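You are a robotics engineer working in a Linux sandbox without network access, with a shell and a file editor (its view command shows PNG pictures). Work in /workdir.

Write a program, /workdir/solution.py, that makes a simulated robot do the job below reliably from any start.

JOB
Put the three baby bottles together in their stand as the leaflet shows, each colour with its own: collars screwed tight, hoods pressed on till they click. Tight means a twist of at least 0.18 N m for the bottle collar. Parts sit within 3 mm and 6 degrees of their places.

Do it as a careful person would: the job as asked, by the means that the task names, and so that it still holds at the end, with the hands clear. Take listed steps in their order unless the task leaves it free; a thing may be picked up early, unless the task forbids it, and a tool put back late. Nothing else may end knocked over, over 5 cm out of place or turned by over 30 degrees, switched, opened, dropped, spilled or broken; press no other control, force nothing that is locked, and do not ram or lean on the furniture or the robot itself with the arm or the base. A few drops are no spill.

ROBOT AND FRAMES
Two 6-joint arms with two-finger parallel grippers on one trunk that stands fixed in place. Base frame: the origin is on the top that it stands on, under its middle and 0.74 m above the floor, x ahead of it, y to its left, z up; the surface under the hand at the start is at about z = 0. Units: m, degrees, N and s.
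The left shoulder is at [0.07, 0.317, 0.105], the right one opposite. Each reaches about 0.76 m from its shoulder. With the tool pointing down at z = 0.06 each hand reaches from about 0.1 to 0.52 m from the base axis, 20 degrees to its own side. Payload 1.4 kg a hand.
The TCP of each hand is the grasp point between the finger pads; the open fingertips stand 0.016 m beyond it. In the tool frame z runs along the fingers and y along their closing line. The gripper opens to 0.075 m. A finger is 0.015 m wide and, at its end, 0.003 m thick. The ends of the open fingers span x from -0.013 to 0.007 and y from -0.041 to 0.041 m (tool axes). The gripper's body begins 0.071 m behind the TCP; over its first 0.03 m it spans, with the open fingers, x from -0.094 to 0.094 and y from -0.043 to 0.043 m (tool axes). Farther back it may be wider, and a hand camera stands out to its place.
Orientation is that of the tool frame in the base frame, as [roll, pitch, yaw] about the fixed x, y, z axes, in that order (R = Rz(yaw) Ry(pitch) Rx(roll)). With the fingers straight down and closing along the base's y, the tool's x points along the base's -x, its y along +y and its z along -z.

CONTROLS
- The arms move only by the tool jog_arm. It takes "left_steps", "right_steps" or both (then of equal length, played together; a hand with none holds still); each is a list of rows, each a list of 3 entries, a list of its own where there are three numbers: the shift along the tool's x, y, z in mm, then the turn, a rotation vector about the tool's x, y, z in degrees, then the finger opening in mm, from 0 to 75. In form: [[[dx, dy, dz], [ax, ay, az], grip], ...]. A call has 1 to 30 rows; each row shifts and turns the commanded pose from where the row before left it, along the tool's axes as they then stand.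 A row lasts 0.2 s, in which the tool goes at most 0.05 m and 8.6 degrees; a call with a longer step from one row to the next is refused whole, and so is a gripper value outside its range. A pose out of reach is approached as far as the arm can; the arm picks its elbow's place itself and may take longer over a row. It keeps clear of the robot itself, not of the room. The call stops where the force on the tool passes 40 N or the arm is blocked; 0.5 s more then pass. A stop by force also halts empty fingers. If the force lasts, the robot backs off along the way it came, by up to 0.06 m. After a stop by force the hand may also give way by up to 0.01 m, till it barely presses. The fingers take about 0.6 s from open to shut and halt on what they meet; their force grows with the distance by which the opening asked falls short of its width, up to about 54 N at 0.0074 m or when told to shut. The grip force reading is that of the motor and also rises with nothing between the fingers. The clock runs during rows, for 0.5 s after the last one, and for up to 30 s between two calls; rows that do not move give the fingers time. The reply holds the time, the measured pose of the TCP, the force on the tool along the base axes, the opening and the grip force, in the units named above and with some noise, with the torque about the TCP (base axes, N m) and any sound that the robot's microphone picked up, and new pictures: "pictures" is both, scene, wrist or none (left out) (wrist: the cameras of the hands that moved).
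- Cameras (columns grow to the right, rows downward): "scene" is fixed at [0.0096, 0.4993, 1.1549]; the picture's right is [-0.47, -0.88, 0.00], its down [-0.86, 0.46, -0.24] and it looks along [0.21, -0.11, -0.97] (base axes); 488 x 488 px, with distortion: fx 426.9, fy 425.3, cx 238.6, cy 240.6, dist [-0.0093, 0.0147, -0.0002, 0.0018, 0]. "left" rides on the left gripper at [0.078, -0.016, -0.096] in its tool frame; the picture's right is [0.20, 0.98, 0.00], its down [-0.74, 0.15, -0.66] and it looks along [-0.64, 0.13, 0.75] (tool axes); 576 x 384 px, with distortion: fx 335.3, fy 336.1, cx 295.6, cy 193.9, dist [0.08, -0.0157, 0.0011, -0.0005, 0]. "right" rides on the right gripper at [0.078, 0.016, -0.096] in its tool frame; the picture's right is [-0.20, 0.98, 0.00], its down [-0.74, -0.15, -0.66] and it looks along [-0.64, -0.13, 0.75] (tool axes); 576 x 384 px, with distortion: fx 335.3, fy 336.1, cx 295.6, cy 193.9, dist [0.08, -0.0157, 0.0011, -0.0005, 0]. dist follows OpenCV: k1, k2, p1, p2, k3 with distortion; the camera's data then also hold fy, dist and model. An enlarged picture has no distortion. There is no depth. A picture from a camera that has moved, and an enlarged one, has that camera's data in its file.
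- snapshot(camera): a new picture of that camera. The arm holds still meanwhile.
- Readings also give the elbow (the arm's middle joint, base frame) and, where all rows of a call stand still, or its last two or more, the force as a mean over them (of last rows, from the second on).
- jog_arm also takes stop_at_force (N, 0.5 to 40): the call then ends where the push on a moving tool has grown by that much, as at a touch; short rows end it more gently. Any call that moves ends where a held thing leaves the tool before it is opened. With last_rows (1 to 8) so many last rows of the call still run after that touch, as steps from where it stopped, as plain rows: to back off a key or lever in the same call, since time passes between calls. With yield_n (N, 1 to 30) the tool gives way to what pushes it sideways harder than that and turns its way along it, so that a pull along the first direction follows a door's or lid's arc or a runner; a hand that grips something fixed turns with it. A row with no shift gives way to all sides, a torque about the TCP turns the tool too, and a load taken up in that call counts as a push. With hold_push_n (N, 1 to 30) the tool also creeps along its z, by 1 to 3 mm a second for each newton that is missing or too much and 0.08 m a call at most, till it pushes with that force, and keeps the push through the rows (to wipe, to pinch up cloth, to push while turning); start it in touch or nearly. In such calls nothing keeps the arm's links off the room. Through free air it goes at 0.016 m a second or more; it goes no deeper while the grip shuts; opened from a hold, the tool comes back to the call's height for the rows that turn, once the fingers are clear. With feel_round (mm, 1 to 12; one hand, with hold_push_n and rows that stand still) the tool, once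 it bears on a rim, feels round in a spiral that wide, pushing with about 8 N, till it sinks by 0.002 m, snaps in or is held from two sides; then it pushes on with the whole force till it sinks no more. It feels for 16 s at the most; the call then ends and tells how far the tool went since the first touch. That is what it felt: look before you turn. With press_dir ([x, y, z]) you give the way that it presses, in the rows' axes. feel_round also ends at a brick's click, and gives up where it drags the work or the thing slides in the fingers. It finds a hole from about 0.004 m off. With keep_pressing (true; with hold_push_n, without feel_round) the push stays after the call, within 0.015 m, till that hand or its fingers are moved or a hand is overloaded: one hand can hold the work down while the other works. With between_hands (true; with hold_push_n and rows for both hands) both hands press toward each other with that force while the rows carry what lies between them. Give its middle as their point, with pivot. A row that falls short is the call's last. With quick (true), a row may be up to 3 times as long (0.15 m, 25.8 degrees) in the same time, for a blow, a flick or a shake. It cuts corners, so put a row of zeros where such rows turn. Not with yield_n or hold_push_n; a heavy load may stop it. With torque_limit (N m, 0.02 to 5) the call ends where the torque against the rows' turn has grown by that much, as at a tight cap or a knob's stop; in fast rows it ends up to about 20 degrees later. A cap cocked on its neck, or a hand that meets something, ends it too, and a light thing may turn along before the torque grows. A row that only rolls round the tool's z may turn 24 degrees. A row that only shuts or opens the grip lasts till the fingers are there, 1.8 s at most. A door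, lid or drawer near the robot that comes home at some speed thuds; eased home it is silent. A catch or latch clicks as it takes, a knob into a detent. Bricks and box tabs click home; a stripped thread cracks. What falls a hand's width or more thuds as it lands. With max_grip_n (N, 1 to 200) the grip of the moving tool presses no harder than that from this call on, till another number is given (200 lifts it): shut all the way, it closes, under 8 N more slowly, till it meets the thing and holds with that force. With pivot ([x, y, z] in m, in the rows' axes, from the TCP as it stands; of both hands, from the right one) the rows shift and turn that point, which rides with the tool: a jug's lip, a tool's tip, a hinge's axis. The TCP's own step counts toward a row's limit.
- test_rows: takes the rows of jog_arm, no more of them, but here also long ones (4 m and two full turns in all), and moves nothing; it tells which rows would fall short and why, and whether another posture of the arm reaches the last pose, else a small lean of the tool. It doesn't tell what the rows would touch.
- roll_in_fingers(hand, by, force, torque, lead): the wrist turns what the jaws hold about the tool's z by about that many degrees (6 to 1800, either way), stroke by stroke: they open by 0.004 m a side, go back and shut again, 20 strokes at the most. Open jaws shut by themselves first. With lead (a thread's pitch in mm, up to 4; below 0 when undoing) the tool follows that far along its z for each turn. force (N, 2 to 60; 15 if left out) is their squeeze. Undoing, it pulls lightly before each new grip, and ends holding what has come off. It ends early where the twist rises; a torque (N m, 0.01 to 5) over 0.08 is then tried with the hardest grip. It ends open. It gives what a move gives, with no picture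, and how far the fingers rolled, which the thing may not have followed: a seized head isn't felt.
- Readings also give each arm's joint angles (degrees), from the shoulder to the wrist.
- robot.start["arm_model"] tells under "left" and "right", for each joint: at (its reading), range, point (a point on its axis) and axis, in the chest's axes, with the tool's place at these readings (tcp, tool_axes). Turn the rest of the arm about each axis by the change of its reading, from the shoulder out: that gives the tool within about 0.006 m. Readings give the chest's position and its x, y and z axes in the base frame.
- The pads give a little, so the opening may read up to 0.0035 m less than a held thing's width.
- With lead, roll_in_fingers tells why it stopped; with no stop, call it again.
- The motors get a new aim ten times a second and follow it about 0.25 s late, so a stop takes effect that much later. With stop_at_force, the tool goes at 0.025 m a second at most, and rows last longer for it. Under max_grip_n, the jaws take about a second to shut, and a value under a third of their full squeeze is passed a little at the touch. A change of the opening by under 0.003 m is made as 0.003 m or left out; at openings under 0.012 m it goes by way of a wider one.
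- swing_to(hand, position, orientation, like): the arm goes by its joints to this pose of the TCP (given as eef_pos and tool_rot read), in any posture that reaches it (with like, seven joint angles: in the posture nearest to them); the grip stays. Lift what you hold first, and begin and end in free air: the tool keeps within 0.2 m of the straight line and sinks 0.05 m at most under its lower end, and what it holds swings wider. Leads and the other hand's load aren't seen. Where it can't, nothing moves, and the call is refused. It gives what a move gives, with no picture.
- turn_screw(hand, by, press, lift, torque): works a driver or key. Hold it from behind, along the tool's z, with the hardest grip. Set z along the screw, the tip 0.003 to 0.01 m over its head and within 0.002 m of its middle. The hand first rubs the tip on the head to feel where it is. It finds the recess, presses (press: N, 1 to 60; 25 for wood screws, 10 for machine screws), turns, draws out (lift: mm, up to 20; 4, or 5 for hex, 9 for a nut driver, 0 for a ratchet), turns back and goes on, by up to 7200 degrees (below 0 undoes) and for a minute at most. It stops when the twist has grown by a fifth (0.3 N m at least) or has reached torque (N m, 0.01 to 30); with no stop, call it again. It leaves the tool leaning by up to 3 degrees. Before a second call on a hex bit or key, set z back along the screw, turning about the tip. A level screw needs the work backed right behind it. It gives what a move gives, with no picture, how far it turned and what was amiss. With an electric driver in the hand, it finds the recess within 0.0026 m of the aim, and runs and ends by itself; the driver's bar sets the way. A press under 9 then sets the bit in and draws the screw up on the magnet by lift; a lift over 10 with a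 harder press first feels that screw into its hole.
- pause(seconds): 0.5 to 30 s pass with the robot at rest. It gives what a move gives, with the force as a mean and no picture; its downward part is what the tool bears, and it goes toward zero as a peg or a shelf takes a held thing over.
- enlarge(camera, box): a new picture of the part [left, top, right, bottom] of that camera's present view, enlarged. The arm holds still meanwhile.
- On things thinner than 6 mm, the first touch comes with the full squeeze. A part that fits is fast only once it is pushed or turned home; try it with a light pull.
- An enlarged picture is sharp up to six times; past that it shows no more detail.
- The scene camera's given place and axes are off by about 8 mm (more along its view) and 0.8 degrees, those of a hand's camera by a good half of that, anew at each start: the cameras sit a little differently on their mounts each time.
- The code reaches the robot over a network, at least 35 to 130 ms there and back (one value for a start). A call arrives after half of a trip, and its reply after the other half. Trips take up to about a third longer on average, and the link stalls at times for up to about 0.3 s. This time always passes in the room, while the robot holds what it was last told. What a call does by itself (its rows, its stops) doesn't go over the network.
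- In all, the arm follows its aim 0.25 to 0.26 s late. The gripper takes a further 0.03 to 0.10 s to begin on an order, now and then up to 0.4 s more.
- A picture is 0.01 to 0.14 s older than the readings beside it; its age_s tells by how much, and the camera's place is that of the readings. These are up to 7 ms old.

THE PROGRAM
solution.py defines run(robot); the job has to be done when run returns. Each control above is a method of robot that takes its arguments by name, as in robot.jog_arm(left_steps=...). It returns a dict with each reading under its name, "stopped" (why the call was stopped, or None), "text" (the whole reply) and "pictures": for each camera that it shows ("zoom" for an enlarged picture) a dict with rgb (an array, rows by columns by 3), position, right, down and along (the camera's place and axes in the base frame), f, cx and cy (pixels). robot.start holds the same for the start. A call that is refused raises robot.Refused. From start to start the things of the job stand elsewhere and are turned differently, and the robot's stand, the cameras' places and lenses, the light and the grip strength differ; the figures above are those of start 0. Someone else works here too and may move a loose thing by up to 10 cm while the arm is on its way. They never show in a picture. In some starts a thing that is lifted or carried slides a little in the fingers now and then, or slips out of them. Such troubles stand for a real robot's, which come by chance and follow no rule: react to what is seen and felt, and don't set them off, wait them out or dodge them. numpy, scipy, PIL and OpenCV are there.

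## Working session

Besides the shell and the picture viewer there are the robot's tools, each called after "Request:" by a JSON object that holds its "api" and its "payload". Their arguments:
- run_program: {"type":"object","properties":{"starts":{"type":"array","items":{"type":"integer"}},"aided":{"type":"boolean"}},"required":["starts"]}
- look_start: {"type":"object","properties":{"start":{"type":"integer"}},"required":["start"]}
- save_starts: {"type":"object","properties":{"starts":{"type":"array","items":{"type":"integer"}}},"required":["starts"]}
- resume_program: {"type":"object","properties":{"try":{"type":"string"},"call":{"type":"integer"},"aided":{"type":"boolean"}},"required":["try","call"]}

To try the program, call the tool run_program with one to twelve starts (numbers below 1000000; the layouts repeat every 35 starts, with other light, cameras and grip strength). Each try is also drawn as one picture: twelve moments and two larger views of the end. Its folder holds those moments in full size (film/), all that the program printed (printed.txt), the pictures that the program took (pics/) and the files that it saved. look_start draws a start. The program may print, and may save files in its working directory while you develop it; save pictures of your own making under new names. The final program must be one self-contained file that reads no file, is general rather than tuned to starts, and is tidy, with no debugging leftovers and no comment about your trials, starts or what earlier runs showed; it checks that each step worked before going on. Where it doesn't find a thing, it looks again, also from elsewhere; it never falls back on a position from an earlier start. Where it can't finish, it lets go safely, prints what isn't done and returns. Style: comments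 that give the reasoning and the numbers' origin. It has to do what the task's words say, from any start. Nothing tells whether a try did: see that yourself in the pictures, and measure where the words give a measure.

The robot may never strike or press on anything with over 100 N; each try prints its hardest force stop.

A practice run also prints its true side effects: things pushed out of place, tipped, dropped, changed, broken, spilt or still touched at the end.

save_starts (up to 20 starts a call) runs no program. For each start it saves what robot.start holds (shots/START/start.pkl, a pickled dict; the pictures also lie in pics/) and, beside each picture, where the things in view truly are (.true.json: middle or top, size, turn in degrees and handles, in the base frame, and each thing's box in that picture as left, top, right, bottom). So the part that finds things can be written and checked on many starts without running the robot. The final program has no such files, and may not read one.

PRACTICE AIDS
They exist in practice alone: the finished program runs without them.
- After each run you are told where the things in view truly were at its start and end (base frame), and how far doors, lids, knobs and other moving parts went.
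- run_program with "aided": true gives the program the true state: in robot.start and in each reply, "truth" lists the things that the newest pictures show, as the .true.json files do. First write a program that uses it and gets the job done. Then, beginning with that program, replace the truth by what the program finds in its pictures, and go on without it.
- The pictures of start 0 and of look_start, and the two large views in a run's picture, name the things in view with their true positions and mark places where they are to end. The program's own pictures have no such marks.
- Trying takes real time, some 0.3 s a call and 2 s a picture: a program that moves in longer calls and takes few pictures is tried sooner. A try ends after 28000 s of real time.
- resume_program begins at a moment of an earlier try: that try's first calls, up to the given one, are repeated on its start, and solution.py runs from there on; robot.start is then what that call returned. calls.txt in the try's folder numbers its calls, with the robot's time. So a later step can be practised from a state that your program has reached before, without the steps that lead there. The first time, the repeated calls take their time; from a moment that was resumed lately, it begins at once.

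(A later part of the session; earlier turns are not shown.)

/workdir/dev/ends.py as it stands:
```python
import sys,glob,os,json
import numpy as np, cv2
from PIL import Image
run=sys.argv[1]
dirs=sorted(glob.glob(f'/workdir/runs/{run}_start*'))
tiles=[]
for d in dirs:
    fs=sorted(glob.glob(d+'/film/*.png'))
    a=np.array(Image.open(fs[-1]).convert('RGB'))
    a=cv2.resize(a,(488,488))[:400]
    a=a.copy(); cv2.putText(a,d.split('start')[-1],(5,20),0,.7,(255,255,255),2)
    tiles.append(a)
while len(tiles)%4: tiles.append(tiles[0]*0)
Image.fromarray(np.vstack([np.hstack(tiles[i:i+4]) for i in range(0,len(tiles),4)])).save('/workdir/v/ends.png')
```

```bash
cd /workdir && python3 dev/ends.py 063; ls runs/063_start2055; cat src/60_job.py
```

```text
calls.txt
film
film.png
pics
printed.txt
solution.py


# ------------------------------------------------------------------------------ the job

# The leaflet's order. A stack is a ring and what stands in it.
PARTS = ("bottle", "vent", "teat", "collar", "hood")
PITCH, TIGHT = .003, .0975                          # the thread's pitch, and the tight collar's foot over the bottle's
BULB, PINCH = .0122, .0095                          # a teat's bulb, and the opening asked to hold it with some 10 N
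ATTEMPTS = 16                                       # for each part in one round; a change of grip counts as one


def next_sort(stack):
    """The colour and kind of the part that an unfinished stack takes next."""
    kind = PARTS[len(stack) - 1]
    return {"vent": "blue", "teat": "beige"}.get(kind, stack[0].colour), kind


def base_of(stack, kind):
    return stack[0] if kind == "bottle" else stack[:2][-1]


def seat_of(stack, kind):
    """Where the foot of a part belongs. The parts of a stack are tied in the filter, so the top
    one, which was seen last, tells as well as any."""
    return np.r_[stack[-1].place[:2], base_of(stack, kind).place[2] + HANDLING[kind].seat]


class Planner(Scout):
    """Chooses arms and grips."""

    def seating(self, arm, grip, stack):
        """The ease of putting a part in its seat with this grip, and the tool's axes for it."""
        how, lean = HANDLING[grip.kind], lean_of(grip)
        if not how.leans[0] - 10 < lean < how.leans[1] + 10 or height_of(grip) < how.lowest:
            return 0, None
        score, R = ease(arm, self.room(arm, stack), grip, (seat_of(stack, grip.kind) + how.drop * UP)[None],
                        UP[None], how.clear - how.drop)
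        outside = max(how.leans[0] - lean, lean - how.leans[1], 0)
        liking = 1 - abs(abs(lean) - how.best) / 200 - .2 * (lean < 0) - outside / 25
        return score.max() * liking, R[0, score.argmax()]

    def relays(self, part, stack):
        """Poses on bare wood in which the part could be put down to be gripped anew, and how
        easily it would get to its seat from each."""
        long = part.kind in ("bottle", "vent")
        spots = np.array([np.r_[spot, 0] for spot in self.table.spots(.06 if long else .04)]).reshape(-1, 3)
        others = np.array([t.middle() for t in self.world.things if t is not part and not t.holder])
        reach = norm(spots[:, None] - list(BASE.values()), axis=-1).min(1)
        alone = norm(spots[:, None, :2] - others[:, :2], axis=-1).min(1) > .1
        spots = spots[(reach > .17) & (reach < .5) & (spots[:, 0] > .14) & (spots[:, 0] < self.leaflet[0] - .08)
                      & (spots[:, 1] > self.wall + .2) & alone]
        if not len(spots):
            raise Trouble("no free place on the table")
        chosen = [spots[norm(spots - stack[0].place, axis=1).argmin()]]
        while len(chosen) < min(len(spots), 12):    # spread out, but near the stand for choice
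            apart = norm(spots[:, None] - chosen, axis=-1).min(1)
            chosen.append(spots[np.argmax(apart / (.15 + norm(spots - stack[0].place, axis=1)) ** 2)])
        # On its side a part may roll. Let go at a tilt, it rights itself: this keeps within three
        # quarters of the angle at which its middle would be over its foot's edge. A vent can't
        # stand, and let go with its tube a little raised it drops onto its side.
        axes = tilted(LYING.get(part.kind, 90), 16)
        if part.kind == "vent":
            axes, ends = axes + tilted(105, 16), np.arange(32) % 16
        else:
            for tilt in range(0, {"bottle": 15, "hood": 45}.get(part.kind, 60), 15):
                axes += tilted(tilt, 12 if tilt else 1)
            ends = np.minimum(np.arange(len(axes)), 16)                 # the pose in which each comes to rest
        poses = [Thing(part.kind, part.colour, 0 * UP, axis) for axis in axes]
        places = np.array(chosen)[:, None] - [pose.middle() * [1, 1, 0] + pose.lowest()[2] * UP for pose in poses]
        axes = np.broadcast_to(axes, places.shape)
        resting = [x[:, :ends.max() + 1].reshape(-1, 3) for x in (places, axes)]
        # From a pose that leads nowhere it is at least within easy reach for another change of grip.
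        onward = .14 - .1 * norm(resting[0] - [.3, stack[0].place[1], 0], axis=1) + .02 * resting[1][:, 2]
        for arm in self.arms:
            for grip in (grip_on(part, lean) for lean in range(-65, 66, 10)):
                final = self.seating(arm, grip, stack)[0]
                if final > FEASIBLE:
                    score = ease(arm, self.room(arm, [part]), grip, *resting, LIFT)[0].max(1)
                    onward = np.maximum(onward, np.minimum(score, final))
        onward = onward.reshape(len(chosen), -1)[:, ends]
        onward *= np.interp(axes[..., 2], *(([-.25, 0], [.4, 1]) if long else ([0, .7, .97, 1], [.3, .5, .7, 1])))
        return places.reshape(-1, 3), axes.reshape(-1, 3), onward.ravel()

    def relay(self, arm, grip, part, relays):
        """The best of these poses for a grip: its worth, place, axis and the tool's axes."""
        places, axes, onward = relays
        score, R = ease(arm, self.room(arm, [part]), grip, places, axes, LIFT)
        worth = np.minimum(score, onward[:, None] + .1 * score * onward[:, None]) * (score > FEASIBLE)
        i, j = np.unravel_index(worth.argmax(), worth.shape)
        return worth[i, j], places[i], axes[i], R[i, j]

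    def choose_grip(self, part, stack, spare=SPARE):
        """The arm, grip, tool's axes and spare opening that take the part to its seat, or else to a
        relay; None if none do."""
        picks = []
        for arm in self.arms:
            room = self.room(arm, [part])
            for rank, height in enumerate(HANDLING[part.kind].heights):
                for grip in filter(fits_hand, (grip_on(part, lean, height) for lean in range(-145, 146, 5))):
                    opening = width_of(grip) + spare
                    score, R = ease(arm, room, grip, part.place[None], part.axis[None], LIFT, opening)
                    if score.max() > FEASIBLE:
                        picks.append((score.max() * .8 ** rank, arm, grip, R[0, score.argmax()]))
        picks.sort(key=lambda pick: -pick[0])

        def both(first, second):
            return (min(first, second) + .1 * (first + second)) * (second > 0)

        finals = [self.seating(arm, grip, stack)[0] for _, arm, grip, _ in picks]
        worths = [both(pick[0], final * (final > FEASIBLE + .05)) for pick, final in zip(picks, finals)]
        if picks and max(worths) < .5:
            relays, tried = self.relays(part, stack), set()
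            for i, (score, arm, grip, _) in enumerate(picks):
                sort = arm, round(lean_of(grip) / 15), round(height_of(grip), 2)
                if sort not in tried and (len(tried) < 16 or max(worths) <= 0):
                    tried.add(sort)
                    worths[i] = max(worths[i], .6 * both(score, self.relay(arm, grip, part, relays)[0]))
        if max(worths, default=0) > 0:
            return *picks[np.argmax(worths)][1:], spare
        return self.choose_grip(part, stack, SNUG) if spare > SNUG else None

    def choose_push(self, part, dragging=False):
        """The arm, the tool's axes, and the start and end of a push with the shut fingertips that
        takes a part a few centimetres toward more room and easier reach. Pushes are drawn at random.
        With no room behind the part, the fingertips come down on it or into it and drag it."""
        n = 6000
        way, heading, roll = about(2, CHANCE.uniform(0, 2 * np.pi, (3, n)))
        way, R = way[..., 0], heading @ about(1, np.pi - CHANCE.uniform(0, rad(65), n)) @ roll
        height = part.highest() - .009 if dragging else max(part.lowest()[2], 0) + .012
        middle = np.r_[part.middle()[:2], height] - R @ TIPS
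        starts = middle - CHANCE.uniform(.025, .08, (n, 1)) * way * (not dragging)
        ends = middle + (.05 if dragging else .02) * way
        own = part_balls(part)
        tracks = own[:, :3] + np.array([0, .015, .03, .045])[:, None, None, None] * way[:, None]
        choices = []
        for arm in self.arms:
            room, rest = self.room(arm, [part] * dragging), self.room(arm, [part])
            balls, gaps = hand_balls(arm.side, 0), rest.gap(tracks, own[:, 3])
            q = inverse(arm.foot(), np.array([starts + LIFT * upward(R), starts, ends]), R)
            usable = (arm.leeway(q).min(0) > .08) & (abs(R[:, 2, 1]) < .6) & (gaps.min(0) > min(gaps[0, 0], 0) - .002)
            for i in np.nonzero(usable & ~arm.bars(q).any(0))[0][:400]:
                free = min(*room.gap_at(arm.foot(), q[:2, i], balls), *rest.gap_at(arm.foot(), q[2:, i], balls))
                if free > .004:
                    # The hands reach best about 0.33 m from their feet.
                    far = abs(norm(tracks[-1, i, 0] - list(BASE.values()), axis=1).min() - .33)
                    choices.append((gaps[-1, i] + min(free, .01) - .6 * far - .2 * norm(ends[i] - starts[i]),
                                    arm, R[i], starts[i], ends[i]))
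        if choices:
            return max(choices, key=lambda choice: choice[0])[1:]
        if dragging:
            raise Trouble(f"no grip on the {part}, and no way to push it")
        return self.choose_push(part, True)

    def choose_stroke(self, stack):
        """The arm and grip with the widest free swing round the collar: also the azimuths of its
        start and end, and one between them at which the hand can come down."""
        collar, choices = stack[-1], []
        places = stack[1].place + np.outer([HANDLING["collar"].seat, TIGHT], UP)
        for arm in self.arms:
            room = self.room(arm, stack)
            for lean in range(10, 45, 5):
                grip = grip_on(collar, lean)
                free = ease(arm, room, grip, places, np.array([UP, UP]), 0, OPEN)[0].min(0) > .35
                way_in = ease(arm, room, grip, places[:1], UP[None], LIFT, OPEN)[0][0]
                for i in np.nonzero(free & (way_in > FEASIBLE))[0]:
                    ahead, back = (min(np.cumprod(np.roll(free, -i)[:0:-1][::way]).sum(), 8) for way in (-1, 1))
                    choices.append((ahead + back + 4 * way_in[i] - lean / 10 + 2 * (arm is self.busy),
                                    arm, grip, AZIMUTHS[i] + rad(10) * np.array([ahead, 0, -back])))
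        if not choices:
            raise Trouble(f"no room to turn the {collar}")
        return max(choices, key=lambda choice: choice[0])[1:]


class Job(Planner):
    def __init__(self, robot):
        super().__init__(robot)
        self.fast = set()                           # names of the tight collars and of the hoods that have clicked
        self.attempts = Counter()                   # by colour and stage
        self.serving = None                         # the colour that is being worked on

    # -------------------------------------------------------------------------- picking and placing

    def hover(self, arm, p, R, rise, extra=.02):
        """Go to `rise` above a pose, or somewhat higher if the arm reaches."""
        q = inverse(arm.foot(), p + np.linspace(rise, rise + extra, 5)[:, None] * upward(R), R)
        good = (arm.leeway(q) > .05) & (self.room(arm).gap_at(arm.foot(), np.nan_to_num(q), arm.balls()) > .005)
        if arm.leeway(q[:1]) < 0:
            raise Trouble(f"the {arm.side} arm does not reach")
        arm.goal = q[0]
        self.go(arm, q[np.nonzero(good)[0].max(initial=0)])

    def lift(self, arm, rise):
        """Rise by as much of this as the arm can."""
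        p, R = arm.pose()
        lifts = np.arange(.005, rise + .001, .005)
        reached = np.cumprod(arm.leeway(inverse(arm.foot(), p + lifts[:, None] * upward(R), R)) > .015).sum()
        if reached:
            arm.expect(arm.slide(p + lifts[reached - 1] * upward(R), R))
            arm.rebase()

    def lower(self, arm, p, R, step, force):
        """Go down to a pose, or to a touch; returns how far short that is. The joints' friction can
        feel like a touch, but only once."""
        for _ in range(2):
            through = arm.slide(p, R, step, stop_at_force=force)
            short = (arm.pose()[0] - p)[2]
            if short < (.004 if through else .002):
                break
            arm.expect(through or "row's line" in arm.halt)
        return short

    def holds(self, arm, grip):
        # The pads give by up to 3.5 mm. Empty jaws go to the opening asked and rest there with no force.
        return -.006 < arm.opening - width_of(grip) < .004 and arm.reading("gripper_force") > 2

    def pick(self, part, arm, grip, R, spare):
        arm.grip, ground = width_of(grip) + spare, 0

        def pose():
            p, R_now = tool_for(grip, part.place, part.axis, R)
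            # Of slanting jaws the lower one has to touch first: the upper one would roll the part out.
            p = p + .006 * R_now[2, 1] * R_now[:, 1]
            dig = max(part.lowest()[2] + .001 + lowest_finger(R_now, arm.grip), ground) - p[2]
            # The fingertips reach 9 mm beyond the middle of the pads: any higher, they would miss the axis.
            if dig > .0095:
                raise Trouble(f"the fingers do not get down round the {part}")
            return p + max(dig, 0) * upward(R_now), R_now

        def check(may_be_dark):
            for _ in range(3):
                before = part.middle()
                if self.look(arm).get(part) == 0 and not may_be_dark or part not in self.world.things:
                    arm.goal = None
                    raise Trouble(f"the {part} is no longer where it was")
                if norm(part.middle() - before) < .005:
                    break

        self.hover(arm, *pose(), LIFT)
        check(False)
        p, R = pose()                               # the close look may have moved it toward something
        way = inverse(arm.foot(), p + np.linspace(0, LIFT, 4)[:, None] * upward(R), R)
        if self.room(arm, [part]).gap_at(arm.foot(), way, arm.balls()).min() < -.001:
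            raise Trouble(f"no room for the hand round the {part}")
        arm.settle(p + (LIFT - .01) * upward(R), R, .002, 2)
        self.lower(arm, p, R, .012, 12)
        touched = bool(arm.halt)                    # the table or a board, whose friction would keep the jaws open
        check(True)                                 # it now lies in the hand's shadow
        ground = (arm.pose()[0][2] + .001) * touched
        arm.settle(*pose(), .0012, 2)
        arm.set_grip(PINCH * (part.kind == "teat"), HANDLING[part.kind].force)
        if not self.holds(arm, grip):
            raise Trouble(f"the grip on the {part} failed at {1000 * arm.opening:.0f} mm")
        # The jaws have centred it and turned it square to themselves. A teat's bulb gives, and all of it with it.
        held, height = part.within(*arm.pose()), height_of(grip)
        axis = unit(held.axis * [1, 0, 1])
< truncated lines 263-395 >
...ttempt in range(4):
            part = self.on_top(stack)               # a better fit may have replaced it in the last look
            if not part:
                break
            score = (self.inspect(part) if attempt or not self.busy else self.look(self.busy)).get(part)
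            if part not in self.world.things:
                continue
            if score == 0 and attempt:
                self.world.shake([part], .003, rad(8))
            elif score:
                off = part.middle() - base_of(stack, kind).at(height + MIDDLE[kind])
                # The task allows 3 mm and 6 degrees; a single look has to show it well within that.
                misfit = max(norm(off[:2]) / .003, abs(off[2]) / sunk, angle_between(part.axis, UP) / rad(6))
                if misfit < (.65 if attempt == 0 else 1):
                    return part
                if attempt > 1:
                    break
        return None

    def accept(self, stack):
        """Count the part on top to the stack if it sits there; True if it does."""
        part = self.on_top(stack)
        if part and str(part) not in self.fast:     # a hood that has clicked needs no other proof
            part = self.sitting(stack)
        if part:
            self.world.tie(part, base_of(stack, part.kind), HANDLING[part.kind].seat,
                           [.001, .001, .003 if part.kind in ("collar", "hood") else .0004], rad(.7))
            part.seated = True
            stack.append(part)
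            print(f"{part} placed")
        return bool(part)

    def suppose(self, stack):
        """A part that was lost sight of may be in or over its seat, where it is hard to make out from
        scratch. So one is imagined there, and kept if a picture bears that out."""
        colour, kind = next_sort(stack)
        part = Thing(kind, colour, seat_of(stack, kind), UP)
        part.credit = .5
        self.world.add(part, .002, rad(3))
        with suppress(Trouble):
            for _ in range(3):
                if part in self.world.things and not part.best:
                    self.inspect(part)
        if part in self.world.things and not part.best:
            self.world.remove(part)

    def add_part(self, stack):
        """Take the stack's next part one stage on: to its seat, or to where it can be gripped better."""
        colour, kind = next_sort(stack)
        attempts = self.attempts[stack[0].colour, len(stack)]
        carried_over = self.busy and self.busy.load
        if not carried_over:
            if attempts and kind != "bottle" and (colour, kind) in self.world.missing() and not self.on_top(stack):
                self.suppose(stack)
            if self.accept(stack):
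                return
            part = self.on_top(stack) or self.find(colour, kind, attempts)
            if any(part is self.on_top(other) for other in self.stacks.values() if other is not stack):
                return                              # vents and teats are alike, but that one has its bottle
            perched, choice = part is self.on_top(stack), self.choose_grip(part, stack)
            if not choice:                          # caught in its seat, or wedged against something
                return self.push_down(part, stack, [7]) if perched else self.nudge(part)
            self.pick(part, *choice)
            if perched and kind == "collar":
                self.try_lift(self.busy, stack)
            self.lift(self.busy, LIFT + .02)
            self.watch(self.busy)
        arm, part = self.busy, self.busy.load
        score, R = self.seating(arm, part, stack)
        # After trouble with a part in the hand, a new grip is tried every other time.
        if score < FEASIBLE or carried_over and attempts % 2 == 0:
            return self.set_down(arm, stack)
        arm.heard = ""
        self.put(arm, stack, R)
        if kind == "hood" and "snap" in arm.heard:
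            self.fast.add(str(part))
        if not self.accept(stack):
            self.world.dropped.add((colour, kind))
            raise Trouble(f"the {part} does not sit in its place")

    # -------------------------------------------------------------------------- screwing and pressing

    def screw(self, stack):
        """Turn the collar on in strokes. The bottle spins freely in its ring and is held only by the
        friction under its foot, about 0.02 N m for each newton of push: so the push is the clutch."""
        bottle, collar = stack[1], stack[-1]
        arm, grip, (start, way_in, end) = self.choose_stroke(stack)

        def poses(a, b):
            R = about(2, np.linspace(a, b, int(abs(b - a) / rad(7)) + 2)[1:]) @ swing(grip.axis, UP)
            return collar.place - R @ grip.place, R

        def pose(a):
            return [x[-1] for x in poses(a, a)]

        def swing_round(a, b):
            arm.expect(arm.play(arm.motors_for(inverse(arm.foot(), *poses(a, b))), rest=1))

        arm.grip = OPEN
        self.hover(arm, *pose(way_in), LIFT, .01)
        self.look(arm)
        arm.expect(arm.slide(*pose(way_in), .012))
        azimuth, turned, since_down, stops = way_in, 0, 0, 0
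        while True:
            swing_round(azimuth, start)
            azimuth = start
            self.world.shake([collar], np.array([0, 0, .001]))
            self.world.shake(stack[1:], np.array([.0005, .0005, 0]))
            self.look(arm)
            # The collar comes down by 7 mm in all. One that jams high up is cocked on its thread.
            high = collar.place[2] - bottle.place[2] - TIGHT
            down = high < .0025
            since_down *= down
            if down and stops >= 2 or since_down > rad(900) or turned > rad(2200) or stops >= 5:
                break
            arm.settle(*pose(start), .0012, 2)
            arm.set_grip(0, 32)
            if not self.holds(arm, grip):
                raise Trouble(f"the grip on the {collar} failed")
            p, R = poses(start, end)
            p[:, 2] = arm.pose()[0][2] - np.linspace(0, PITCH * (start - end) / (2 * np.pi), len(p))
            q = np.array([arm.posture(), *inverse(arm.foot(), p, R)])
            pushing = arm.motors_for(q) + arm.yielding(q, PADS, 18 if since_down < rad(450) else 25)
            arm.play([(arm.aim + pushing[0]) / 2, pushing[0]], rest=1)
            through = arm.play(pushing[1:], rest=1, torque_limit=.25)
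            stroke = max(-turn_of(arm.pose()[1] @ pose(start)[1].T)[2], 0)
            azimuth, turned, since_down = start - stroke, turned + stroke, since_down + stroke
            stops = stops + 1 if "torque" in arm.halt else 0
            if through:
                arm.play([arm.motors_for(q[-1])], rest=0)
            arm.set_grip(OPEN)
        swing_round(azimuth, way_in)
        self.lift(arm, LIFT + .015)
        if not (down and stops >= 2):
            raise Trouble(f"the {collar} does not get tight")
        self.fast.add(str(collar))
        print(f"{collar} tight")

    def push_down(self, part, stack, forces):
        """Press on a part's top with shut fingertips, so that no hard grip has to carry the push.
        The forces are tried in turn till it clicks."""
        top, choices = BULK[part.kind][-1][2] / 1000, []
        for arm in self.arms:
            room = self.room(arm, [*stack, part])
            for lean in range(15, 50, 5):
                grip = grip_on(part, lean, top, TIPS)
                score, R = ease(arm, room, grip, (part.at(top) - top * UP)[None], UP[None], .015, 0)
                choices.append((score.max() - lean / 200 + .2 * (arm is self.busy), arm, R[0, score.argmax()]))
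        _, arm, R = max(choices, key=lambda choice: choice[0])
        self.hover(arm, part.at(top) - R @ TIPS, R, .015, .01)
        self.look(arm)
        arm.set_grip(0, 10)
        p = part.at(top) - R @ TIPS
        arm.settle(p + .004 * UP, R, .001, 3)
        arm.heard = ""
        arm.slide(p - .001 * UP, R, .004)
        for force in forces:
            q = inverse(arm.foot(), np.r_[p[:2], arm.pose()[0][2]], R)
            through = arm.play([arm.motors_for(q) + arm.yielding(q, TIPS, force)], rest=3)
            if "snap" in arm.heard or not through:
                break
        arm.play([arm.motors_for(q)], rest=0)
        if "snap" in arm.heard:
            self.fast.add(str(part))
        self.lift(arm, .025)
        arm.set_grip(OPEN)
        if part in self.world.things:
            self.world.shake([part], np.array([.0005, .0005, .002]), 0 if part.seated else rad(6))

    def press(self, stack):
        hood = stack[-1]
        self.push_down(hood, stack, (7, 13, 19, 25, 30, 34))        # push fits take 5 to about 25 N
        if str(hood) not in self.fast:
            raise Trouble(f"the {hood} did not click")
        print(f"{hood} clicked")

    # -------------------------------------------------------------------------- the whole

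    def recover(self, trouble):
        """After any trouble: note a lost part, open an empty hand and get it out of the thick."""
        print(f"trouble: {trouble}")
        for arm in self.arms:
            arm.shunned += [] if arm.goal is None else [arm.goal]
            arm.goal = None
        arm = self.busy
        if not arm:
            return
        # The same grip would be stopped again. Seats can't be moved, so the way to them is not barred.
        if arm.halt and not arm.load:
            arm.barred.append(arm.posture())
        arm.play([arm.motors])
        if arm.load and not self.holds(arm, arm.gripped):
            part = arm.load
            self.world.dropped.add((part.colour, part.kind))
            seat = seat_of(self.stacks[self.serving], part.kind)
            if norm((part.carried(*arm.pose()).place - seat)[:2]) < .015:
                self.release(arm, seat, UP)         # it may have fallen into its place
            else:
                self.world.lose(part)
                arm.load = None
        if not arm.load and arm.grip <= PINCH:
            arm.set_grip(min(arm.opening + SPARE, OPEN))
        if self.room(arm).gap_at(arm.foot(), arm.posture()[None], arm.balls()) < .02:
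            self.back_out(arm)

    def back_out(self, arm):
        """Rise out of the thick. If the robot's guard or a joint's end bars the straight way up, rise
        in small steps that lean at random, and come no nearer to anything."""
        goal = arm.pose()[0][2] + LIFT - .01
        with suppress(Trouble):
            self.lift(arm, LIFT)
        for _ in range(12):
            (p, R), room = arm.pose(), self.room(arm)
            if p[2] > goal:
                return
            places = p + CHANCE.normal([0, 0, .012], [.005, .005, .003], (100, 3))
            q = inverse(arm.foot(), places, turn(CHANCE.normal(0, rad(4), (100, 3))) @ R)
            q = np.array([arm.posture(), *q[arm.leeway(q) > .015]])
            gaps = room.gap_at(arm.foot(), q, arm.balls())
            steps = q[1:][gaps[1:] > min(gaps[0], .01) - .001]
            if not len(steps):
                return
            with suppress(Trouble):
                arm.follow(steps[:1])

    def review(self, stack):
        """The stack's top was missed in several pictures. The whole stand may have been moved, so it is
        sought anew. If that part still does not show, it has to be fitted again."""
        stacks, top = list(self.stacks.values()), stack[-1]
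        self.world.follow(stacks, [self.near(ring).snapshot().developed() for ring, *_ in stacks])
        scores = [self.inspect(other[-1]).get(top) for other in stacks]
        if not any(scores) and top.kind not in ("ring", "collar") and str(top) not in self.fast:
            stack.pop().seated = False

    def stage(self, stack):
        """From 1 for the bare ring to 6; a half less while the collar or the hood is loose."""
        return len(stack) - .5 * (stack[-1].kind in ("collar", "hood") and str(stack[-1]) not in self.fast)

    def open_steps(self):
        """The stage, the attempts so far and the colour of each stack that can still be worked on."""
        stages = {colour: self.stage(stack) for colour, stack in self.stacks.items()}
        return [(stage, self.attempts[colour, stage], colour) for colour, stage in stages.items()
                if stage < 6 and self.attempts[colour, stage] < ATTEMPTS]

    def assemble(self):
        """Do each of the leaflet's steps for all three bottles before the next. Only a part that
        has used up its attempts is passed over."""
        self.attempts.clear()
        for arm in self.arms:
            arm.barred.clear()
        while True:
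            holding = self.busy and self.busy.load
            try:
                for stack in self.stacks.values():
                    if stack[-1].credit < 0 and not holding:
                        self.review(stack)
            except Trouble as trouble:
                self.recover(trouble)
            steps = self.open_steps()
            if holding:                             # the part in the hand comes first
                steps = [step for step in steps if step[2] == self.serving]
                if not steps:
                    self.empty_hand()
                    continue
            if not steps:
                return
            stage, _, self.serving = min(steps)
            try:
                {4.5: self.screw, 5.5: self.press}.get(stage, self.add_part)(self.stacks[self.serving])
            except Trouble as trouble:
                self.recover(trouble)
            self.attempts[self.serving, stage] += 1
            for arm in self.arms:
                arm.goal = None

    def empty_hand(self):
        """Put down a part that can't be fitted; as a last resort, on whatever is below it."""
        arm = self.busy
        for _ in range(3):
            try:
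                if arm.load:
                    self.set_down(arm, self.stacks[self.serving])
            except Trouble as trouble:
                self.recover(trouble)
        if arm.load:
            p, R = arm.pose()
            with suppress(Trouble):
                self.lower(arm, p - arm.load.carried(p, R).lowest()[2] * UP, R, .01, 6)
            down = arm.load.carried(*arm.pose())
            with suppress(Trouble):
                self.let_go(arm, down.place, down.axis, LIFT)

    def report(self):
        for colour in COLOURS:
            stage = self.stage(self.stacks[colour]) if self.stacks else 1
            step = {4.5: "tightening the collar", 5.5: "pressing the hood on"}.get(stage)
            print(f"{colour} bottle done" if stage == 6 else
                  f"not done: the {colour} bottle, from {step or 'fitting the ' + PARTS[int(stage) - 1]} on")


def run(robot):
    job = Job(robot)
    try:
        job.survey()
        for _ in range(2):                          # what was in the way in one round may be gone in the next
            job.assemble()
    except Trouble as trouble:
        job.recover(trouble)
    with suppress(Trouble):
        job.park()
    job.report()
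```

```bash
cd /workdir && for s in 2047 2048 2049 2050 2051 2052 2053 2054 2055 2056 2057 2058; do echo $s $(grep -c -i click runs/063_start$s/calls.txt) $(grep -c -i thud runs/063_start$s/calls.txt) $(grep -c -i crack runs/063_start$s/calls.txt); done; tail -50 runs/063_start2055/calls.txt | cut -c1-220
```

```text
2047 0 0 0
2048 0 0 0
2049 0 0 0
2050 0 0 0
2051 0 0 0
2052 0 0 0
2053 0 0 0
2054 0 0 0
2055 0 0 0
2056 0 0 0
2057 0 0 0
2058 0 0 0
702 1243.8 s snapshot
703 1245.3 s jog_arm
704 1247.9 s jog_arm
705 1248.0 s snapshot
706 1249.9 s jog_arm
707 1250.7 s jog_arm
708 1252.7 s jog_arm
709 1252.8 s snapshot
710 1259.5 s jog_arm
711 1260.3 s jog_arm
712 1260.4 s snapshot
713 1261.7 s jog_arm
714 1262.7 s jog_arm
715 1262.8 s snapshot
716 1264.3 s jog_arm
717 1265.3 s jog_arm
718 1265.4 s snapshot
719 1267.3 s jog_arm
720 1268.8 s jog_arm
721 1270.0 s jog_arm
722 1272.0 s jog_arm
723 1272.1 s snapshot
724 1274.2 s jog_arm
725 1274.3 s snapshot
726 1279.4 s jog_arm
727 1280.2 s jog_arm
728 1281.4 s jog_arm
729 1282.4 s jog_arm
730 1283.8 s jog_arm
731 1285.2 s jog_arm
732 1286.7 s jog_arm
733 1288.1 s jog_arm
734 1288.9 s jog_arm
735 1290.3 s jog_arm
736 1291.7 s jog_arm
737 1293.1 s jog_arm
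738 1293.2 s snapshot
739 1298.9 s jog_arm
740 1299.7 s jog_arm
741 1301.0 s jog_arm
742 1302.0 s jog_arm
743 1303.0 s jog_arm
744 1304.5 s jog_arm
745 1305.9 s jog_arm
746 1307.3 s jog_arm
747 1308.7 s jog_arm
748 1309.5 s jog_arm
749 1310.9 s jog_arm
750 1312.9 s jog_arm
751 1317.6 s jog_arm
```

View /workdir/v/ends.png

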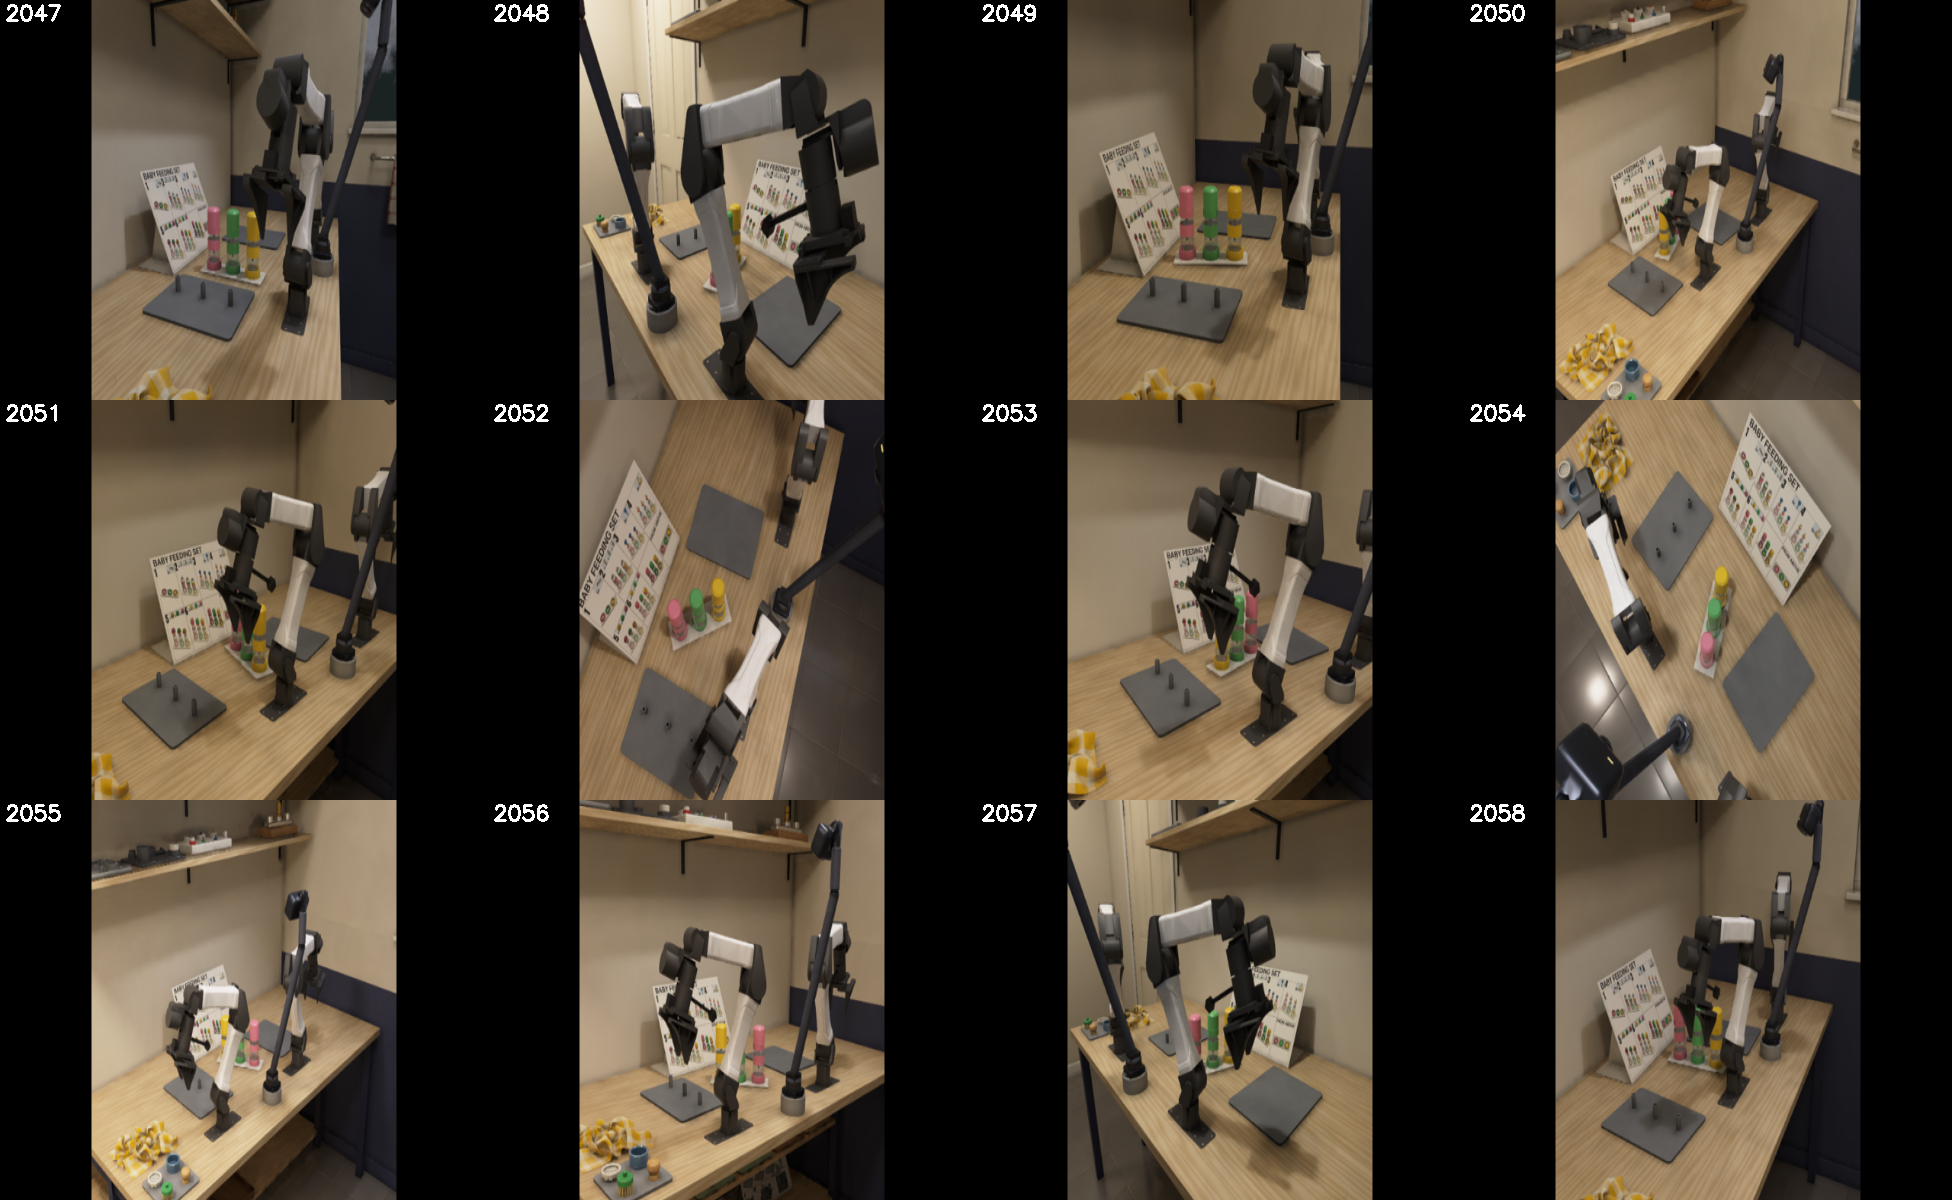

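```bash
cd /workdir && sed -n 255,400p src/60_job.py; cat dev/audit.py; cat dev/ends.py; cat dev/seq.py
```

```text
        axis = unit(held.axis * [1, 0, 1])
        dent = np.array([0, np.sqrt(np.clip(1 - arm.opening / BULB, .01, .3)), 0]) * (part.kind == "teat")
        arm.gripped = Thing(part.kind, part.colour, held.at(height) * [1, 0, 1] - height * axis, axis, dent)
        arm.load = part
        self.fast.discard(str(part))
        self.world.renew(part, arm.gripped, .002, rad(4), arm)
        if part.colour in COLOURS:                  # there is only one of it
            for twin in self.best(part.colour, part.kind):
                if twin is not part:
                    self.world.remove(twin)

    def try_lift(self, arm, stack):
        """A collar that is gripped over its seat may have caught the thread, and the bottle would come up
        with it. So it first rises by less than the ring's 22 mm, and goes back unless it is seen to be free."""
        (p, R), (ring, bottle, *_), collar = arm.pose(), stack, arm.load
        self.lift(arm, .015)
        self.world.shake(stack[1:], .008 * UP)
        shown = self.look(arm)
        free = shown.get(collar) and shown.get(bottle) and bottle.place[2] - ring.place[2] < .007
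        self.world.shake(stack[1:], .02 * UP)
        self.world.tie(bottle, ring, HANDLING["bottle"].seat, [.01, .01, .0004], rad(10))
        if not free:
            self.lower(arm, p - .002 * UP, R, .004, 8)
            self.let_go(arm, seat_of(stack, "collar"), UP, LIFT + .015)
            raise Trouble(f"the {collar} does not come off its bottle")

    def watch(self, arm, stack=()):
        """Look at the held part, which may have slid in the fingers, and at the stack below it. All
        pictures show the part alike and share their errors, so each starts from the grip as taken."""
        part = arm.load
        for shift, tilt in ((.0015, 4), (.006, 12)):
            if not self.holds(arm, arm.gripped):
                raise Trouble(f"the {part} has slipped")
            self.world.renew(part, arm.gripped, np.array([shift, .0007, shift]), rad(tilt), arm)
            shown = self.look(arm)
            if shown.get(part) != 0:
                break
        if tilt > 4 and (shown.get(part) or 0) > .7:
            arm.gripped = copy(part)
        if stack and shown.get(part) == 0:
            raise Trouble(f"the {part} does not lie in the fingers as it did")
        standing = [score for thing, score in shown.items() if thing.seated]
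        if stack and 0 in standing and not any(standing):           # all of the stand that should show is missing
            stack[-1].credit = -SURE
        if stack and stack[-1].credit < 0 and not shown.get(stack[-1]):
            raise Trouble(f"the {stack[-1]} is no longer where it was")

    def release(self, arm, place, axis):
        """The held part is expected to come to rest like this."""
        part, arm.load = arm.load, None
        self.world.renew(part, Thing(part.kind, part.colour, place, axis), .003, rad(6))
        part.credit, part.best, part.sense = 1.9 * SURE, 0, .15

    def let_go(self, arm, place, axis, rise):
        self.release(arm, place, axis)
        arm.set_grip(width_of(arm.gripped) + SPARE)
        self.lift(arm, rise)

    def set_down(self, arm, stack):
        part = arm.load
        worth, place, axis, R = self.relay(arm, part, part, self.relays(part, stack))
        if worth <= 0:
            raise Trouble(f"no place to put the {part} down")
        self.hover(arm, *tool_for(part, place, axis, R), LIFT)
        self.watch(arm)
        p, R = tool_for(part, place, axis, R)
        p[2] = max(p[2], lowest_finger(R, arm.opening + SPARE) + .002)
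        arm.settle(p + .012 * UP, R, .0015, 3)
        self.lower(arm, p - .0015 * UP, R, .004, 6)
        down = part.carried(*arm.pose())
        if axis[2] < .9:
            self.world.dropped.add((part.colour, part.kind))
        if axis[2] > .5:
            down.place[2], down.axis = down.lowest()[2], UP
        self.let_go(arm, down.place, down.axis, LIFT + .02)
        self.look(arm)

    def nudge(self, part):
        arm, R, start, end = self.choose_push(part)
        arm.set_grip(0, 10)
        self.hover(arm, start, R, LIFT)
        short = self.lower(arm, start, R, .006, 6)
        if short < .014:                            # if they have come down on the part, they keep some weight on it
            arm.slide(end + max(short - .004, 0) * UP, R, .006, stop_at_force=10)
        self.world.dropped.add((part.colour, part.kind))
        self.world.lose(part)
        self.lift(arm, LIFT + .02)

    def put(self, arm, stack, R):
        """Lower the held part into its seat, steering by pictures that show both."""
        part, how = arm.load, HANDLING[arm.load.kind]

        def pose(rise):
            return tool_for(part, seat_of(stack, part.kind) + rise * UP, UP, R)

        def line_up(rise, within):
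            for _ in range(4):
                self.watch(arm, stack)
                if self.on_top(stack) and self.on_top(stack).credit > SURE:
                    raise Trouble(f"there is a {part} in that place already")
                held = part.carried(*arm.pose())
                off = held.place - seat_of(stack, part.kind) - rise * UP
                if norm(off[:2]) < within and abs(off[2]) < .003 and angle_between(held.axis, UP) < rad(2):
                    break
                arm.settle(*pose(rise), .8 * within, 3)

        self.hover(arm, *pose(0), how.clear)
        line_up(how.clear, .0025)
        for _ in range(3):
            arm.settle(*pose(how.entry + .004), .0015, 2)
            line_up(how.entry + .004, .001 if part.kind in ("collar", "hood", "teat") else .0014)
            short = self.lower(arm, *pose(how.drop), .004, 8) + min(how.drop, 0)
            if short < .004:
                return self.let_go(arm, seat_of(stack, part.kind), UP, max(how.clear, LIFT) + .015)
            self.world.shake(stack[1:] or stack, np.array([.001, .001, 0]) * (len(stack) > 1))
            self.lift(arm, how.entry + .006 - short)
        raise Trouble(f"the {part} does not go in")

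    def on_top(self, stack):
        """The part that a stack takes next, if one lies loose in or about its seat."""
        if len(stack) > len(PARTS):
            return None
        colour, kind = next_sort(stack)
        middle = seat_of(stack, kind) + MIDDLE[kind] * UP
        return next((t for t in self.best(colour, kind) if not t.holder and norm(t.middle() - middle) < .035), None)

    def sitting(self, stack):
        """The part on top, if it proves to be upright on the stack's axis at the height of its seat."""
        kind = next_sort(stack)[1]
        # A hood rests a little high till it is pressed.
        height, sunk = HANDLING[kind].seat + .002 * (kind == "hood"), .004 if kind == "hood" else .003
        if len(stack) > 1:
            self.world.shake(stack[1:], np.array([.0008, .0008, 0]))
        for attempt in range(4):
            part = self.on_top(stack)               # a better fit may have replaced it in the last look
            if not part:
                break
            score = (self.inspect(part) if attempt or not self.busy else self.look(self.busy)).get(part)
            if part not in self.world.things:
                continue
            if score == 0 and attempt:
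                self.world.shake([part], .003, rad(8))
            elif score:
                off = part.middle() - base_of(stack, kind).at(height + MIDDLE[kind])
                # The task allows 3 mm and 6 degrees; a single look has to show it well within that.
                misfit = max(norm(off[:2]) / .003, abs(off[2]) / sunk, angle_between(part.axis, UP) / rad(6))
# for each start of a final run: hand pictures that show the stand best, in several stretches of the run
import sys,glob,os,json,re
import numpy as np, cv2
from PIL import Image
run=sys.argv[1]; stands=eval(sys.argv[2]); out=sys.argv[3] if len(sys.argv)>3 else 'a'
rows=[]
for n,(x,y,yaw) in stands.items():
    d=f'/workdir/runs/{run}_start{n}'
    fs=sorted([f for f in glob.glob(d+'/pics/*.json') if 'scene' not in f],key=lambda f:int(os.path.basename(f).split('_')[0]))
    nums=np.array([int(os.path.basename(f).split('_')[0]) for f in fs]); N=nums.max()
    u=np.array([np.cos(np.radians(yaw)),np.sin(np.radians(yaw)),0])
    P=np.array([[x,y,z]+k*.088*u for k in(-1,0,1) for z in (.07,.15)])
    tiles=[]
    for lo,hi in ((.3,.42),(.42,.56),(.62,.8),(.93,1.01)):
        best=None
        for f,k in zip(fs,nums):
            if not lo*N<=k<hi*N: continue
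            c=json.load(open(f)); R=np.array([c['right'],c['down'],c['along']]); L=(P-c['position'])@R.T
            if L[:,2].min()<.03: continue
            px=L[:,:2]/L[:,2:]*c['f']+[c['cx'],c['cy']]
            m=np.minimum(np.minimum(px[:,0],576-px[:,0]),np.minimum(px[:,1],300-px[:,1]))
            s=np.clip(m,-60,30).sum()-200*L[:,2].mean()+.3*(k-lo*N)
            if best is None or s>best[0]: best=s,f,k
        a=np.array(Image.open(best[1][:-4]+'png').convert('RGB'))[:340].copy() if best else np.zeros((340,576,3),np.uint8)
        a=cv2.resize(a,(480,283),interpolation=cv2.INTER_AREA)
        if best: cv2.putText(a,f'{n} #{best[2]}',(5,18),0,.6,(255,255,255),2)
        tiles.append(a)
    rows.append(np.hstack(tiles))
Image.fromarray(np.vstack(rows)).save(f'/workdir/v/{out}.png')
import sys,glob,os,json
import numpy as np, cv2
from PIL import Image
run=sys.argv[1]
dirs=sorted(glob.glob(f'/workdir/runs/{run}_start*'))
tiles=[]
for d in dirs:
    fs=sorted(glob.glob(d+'/film/*.png'))
    a=np.array(Image.open(fs[-1]).convert('RGB'))
    a=cv2.resize(a,(488,488))[:400]
    a=a.copy(); cv2.putText(a,d.split('start')[-1],(5,20),0,.7,(255,255,255),2)
    tiles.append(a)
while len(tiles)%4: tiles.append(tiles[0]*0)
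Image.fromarray(np.vstack([np.hstack(tiles[i:i+4]) for i in range(0,len(tiles),4)])).save('/workdir/v/ends.png')
import sys,glob,os
import numpy as np, cv2
from PIL import Image
d,a,b=f'/workdir/runs/{sys.argv[1]}',int(sys.argv[2]),int(sys.argv[3]); step=int(sys.argv[4]) if len(sys.argv)>4 else 1
out=sys.argv[5] if len(sys.argv)>5 else 'a'
fs=sorted([f for f in glob.glob(d+'/pics/*.png') if 'scene' not in f and a<=int(os.path.basename(f).split('_')[0])<=b],key=lambda f:int(os.path.basename(f).split('_')[0]))[::step]
t=[]
for f in fs:
    im=cv2.resize(np.array(Image.open(f).convert('RGB'))[:340],(320,189),interpolation=cv2.INTER_AREA)
    im=np.uint8(np.clip((im/255.)**.75*255,0,255)).copy()
    cv2.putText(im,os.path.basename(f)[:-4],(4,15),0,.5,(255,255,255),2); t.append(im)
while len(t)%6: t.append(t[0]*0)
Image.fromarray(np.vstack([np.hstack(t[i:i+6]) for i in range(0,len(t),6)])).save(f'/workdir/v/{out}.png'); print(len(fs))
```

```bash
cd /workdir && python3 dev/audit.py 063 "{2047:(.347,.171,180),2048:(.333,.06,25),2049:(.385,.194,-165),2050:(.367,.23,109)}" a; python3 dev/audit.py 063 "{2051:(.329,.212,166),2052:(.321,.164,-140),2053:(.376,.157,95),2054:(.298,.119,29)}" b; python3 dev/audit.py 063 "{2055:(.321,-.089,27),2056:(.329,-.013,40),2057:(.327,-.14,-20),2058:(.279,.203,-174)}" c; python3 dev/seq.py 063_start2055 640 751 1 d; cat runs/063_start2055/printed.txt | tail -12
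```

```text
23
yellow collar placed
green collar tight
pink collar tight
yellow collar tight
green hood placed
pink hood placed
yellow hood placed
green hood clicked
yellow hood clicked
green bottle done
pink bottle done
yellow bottle done
```

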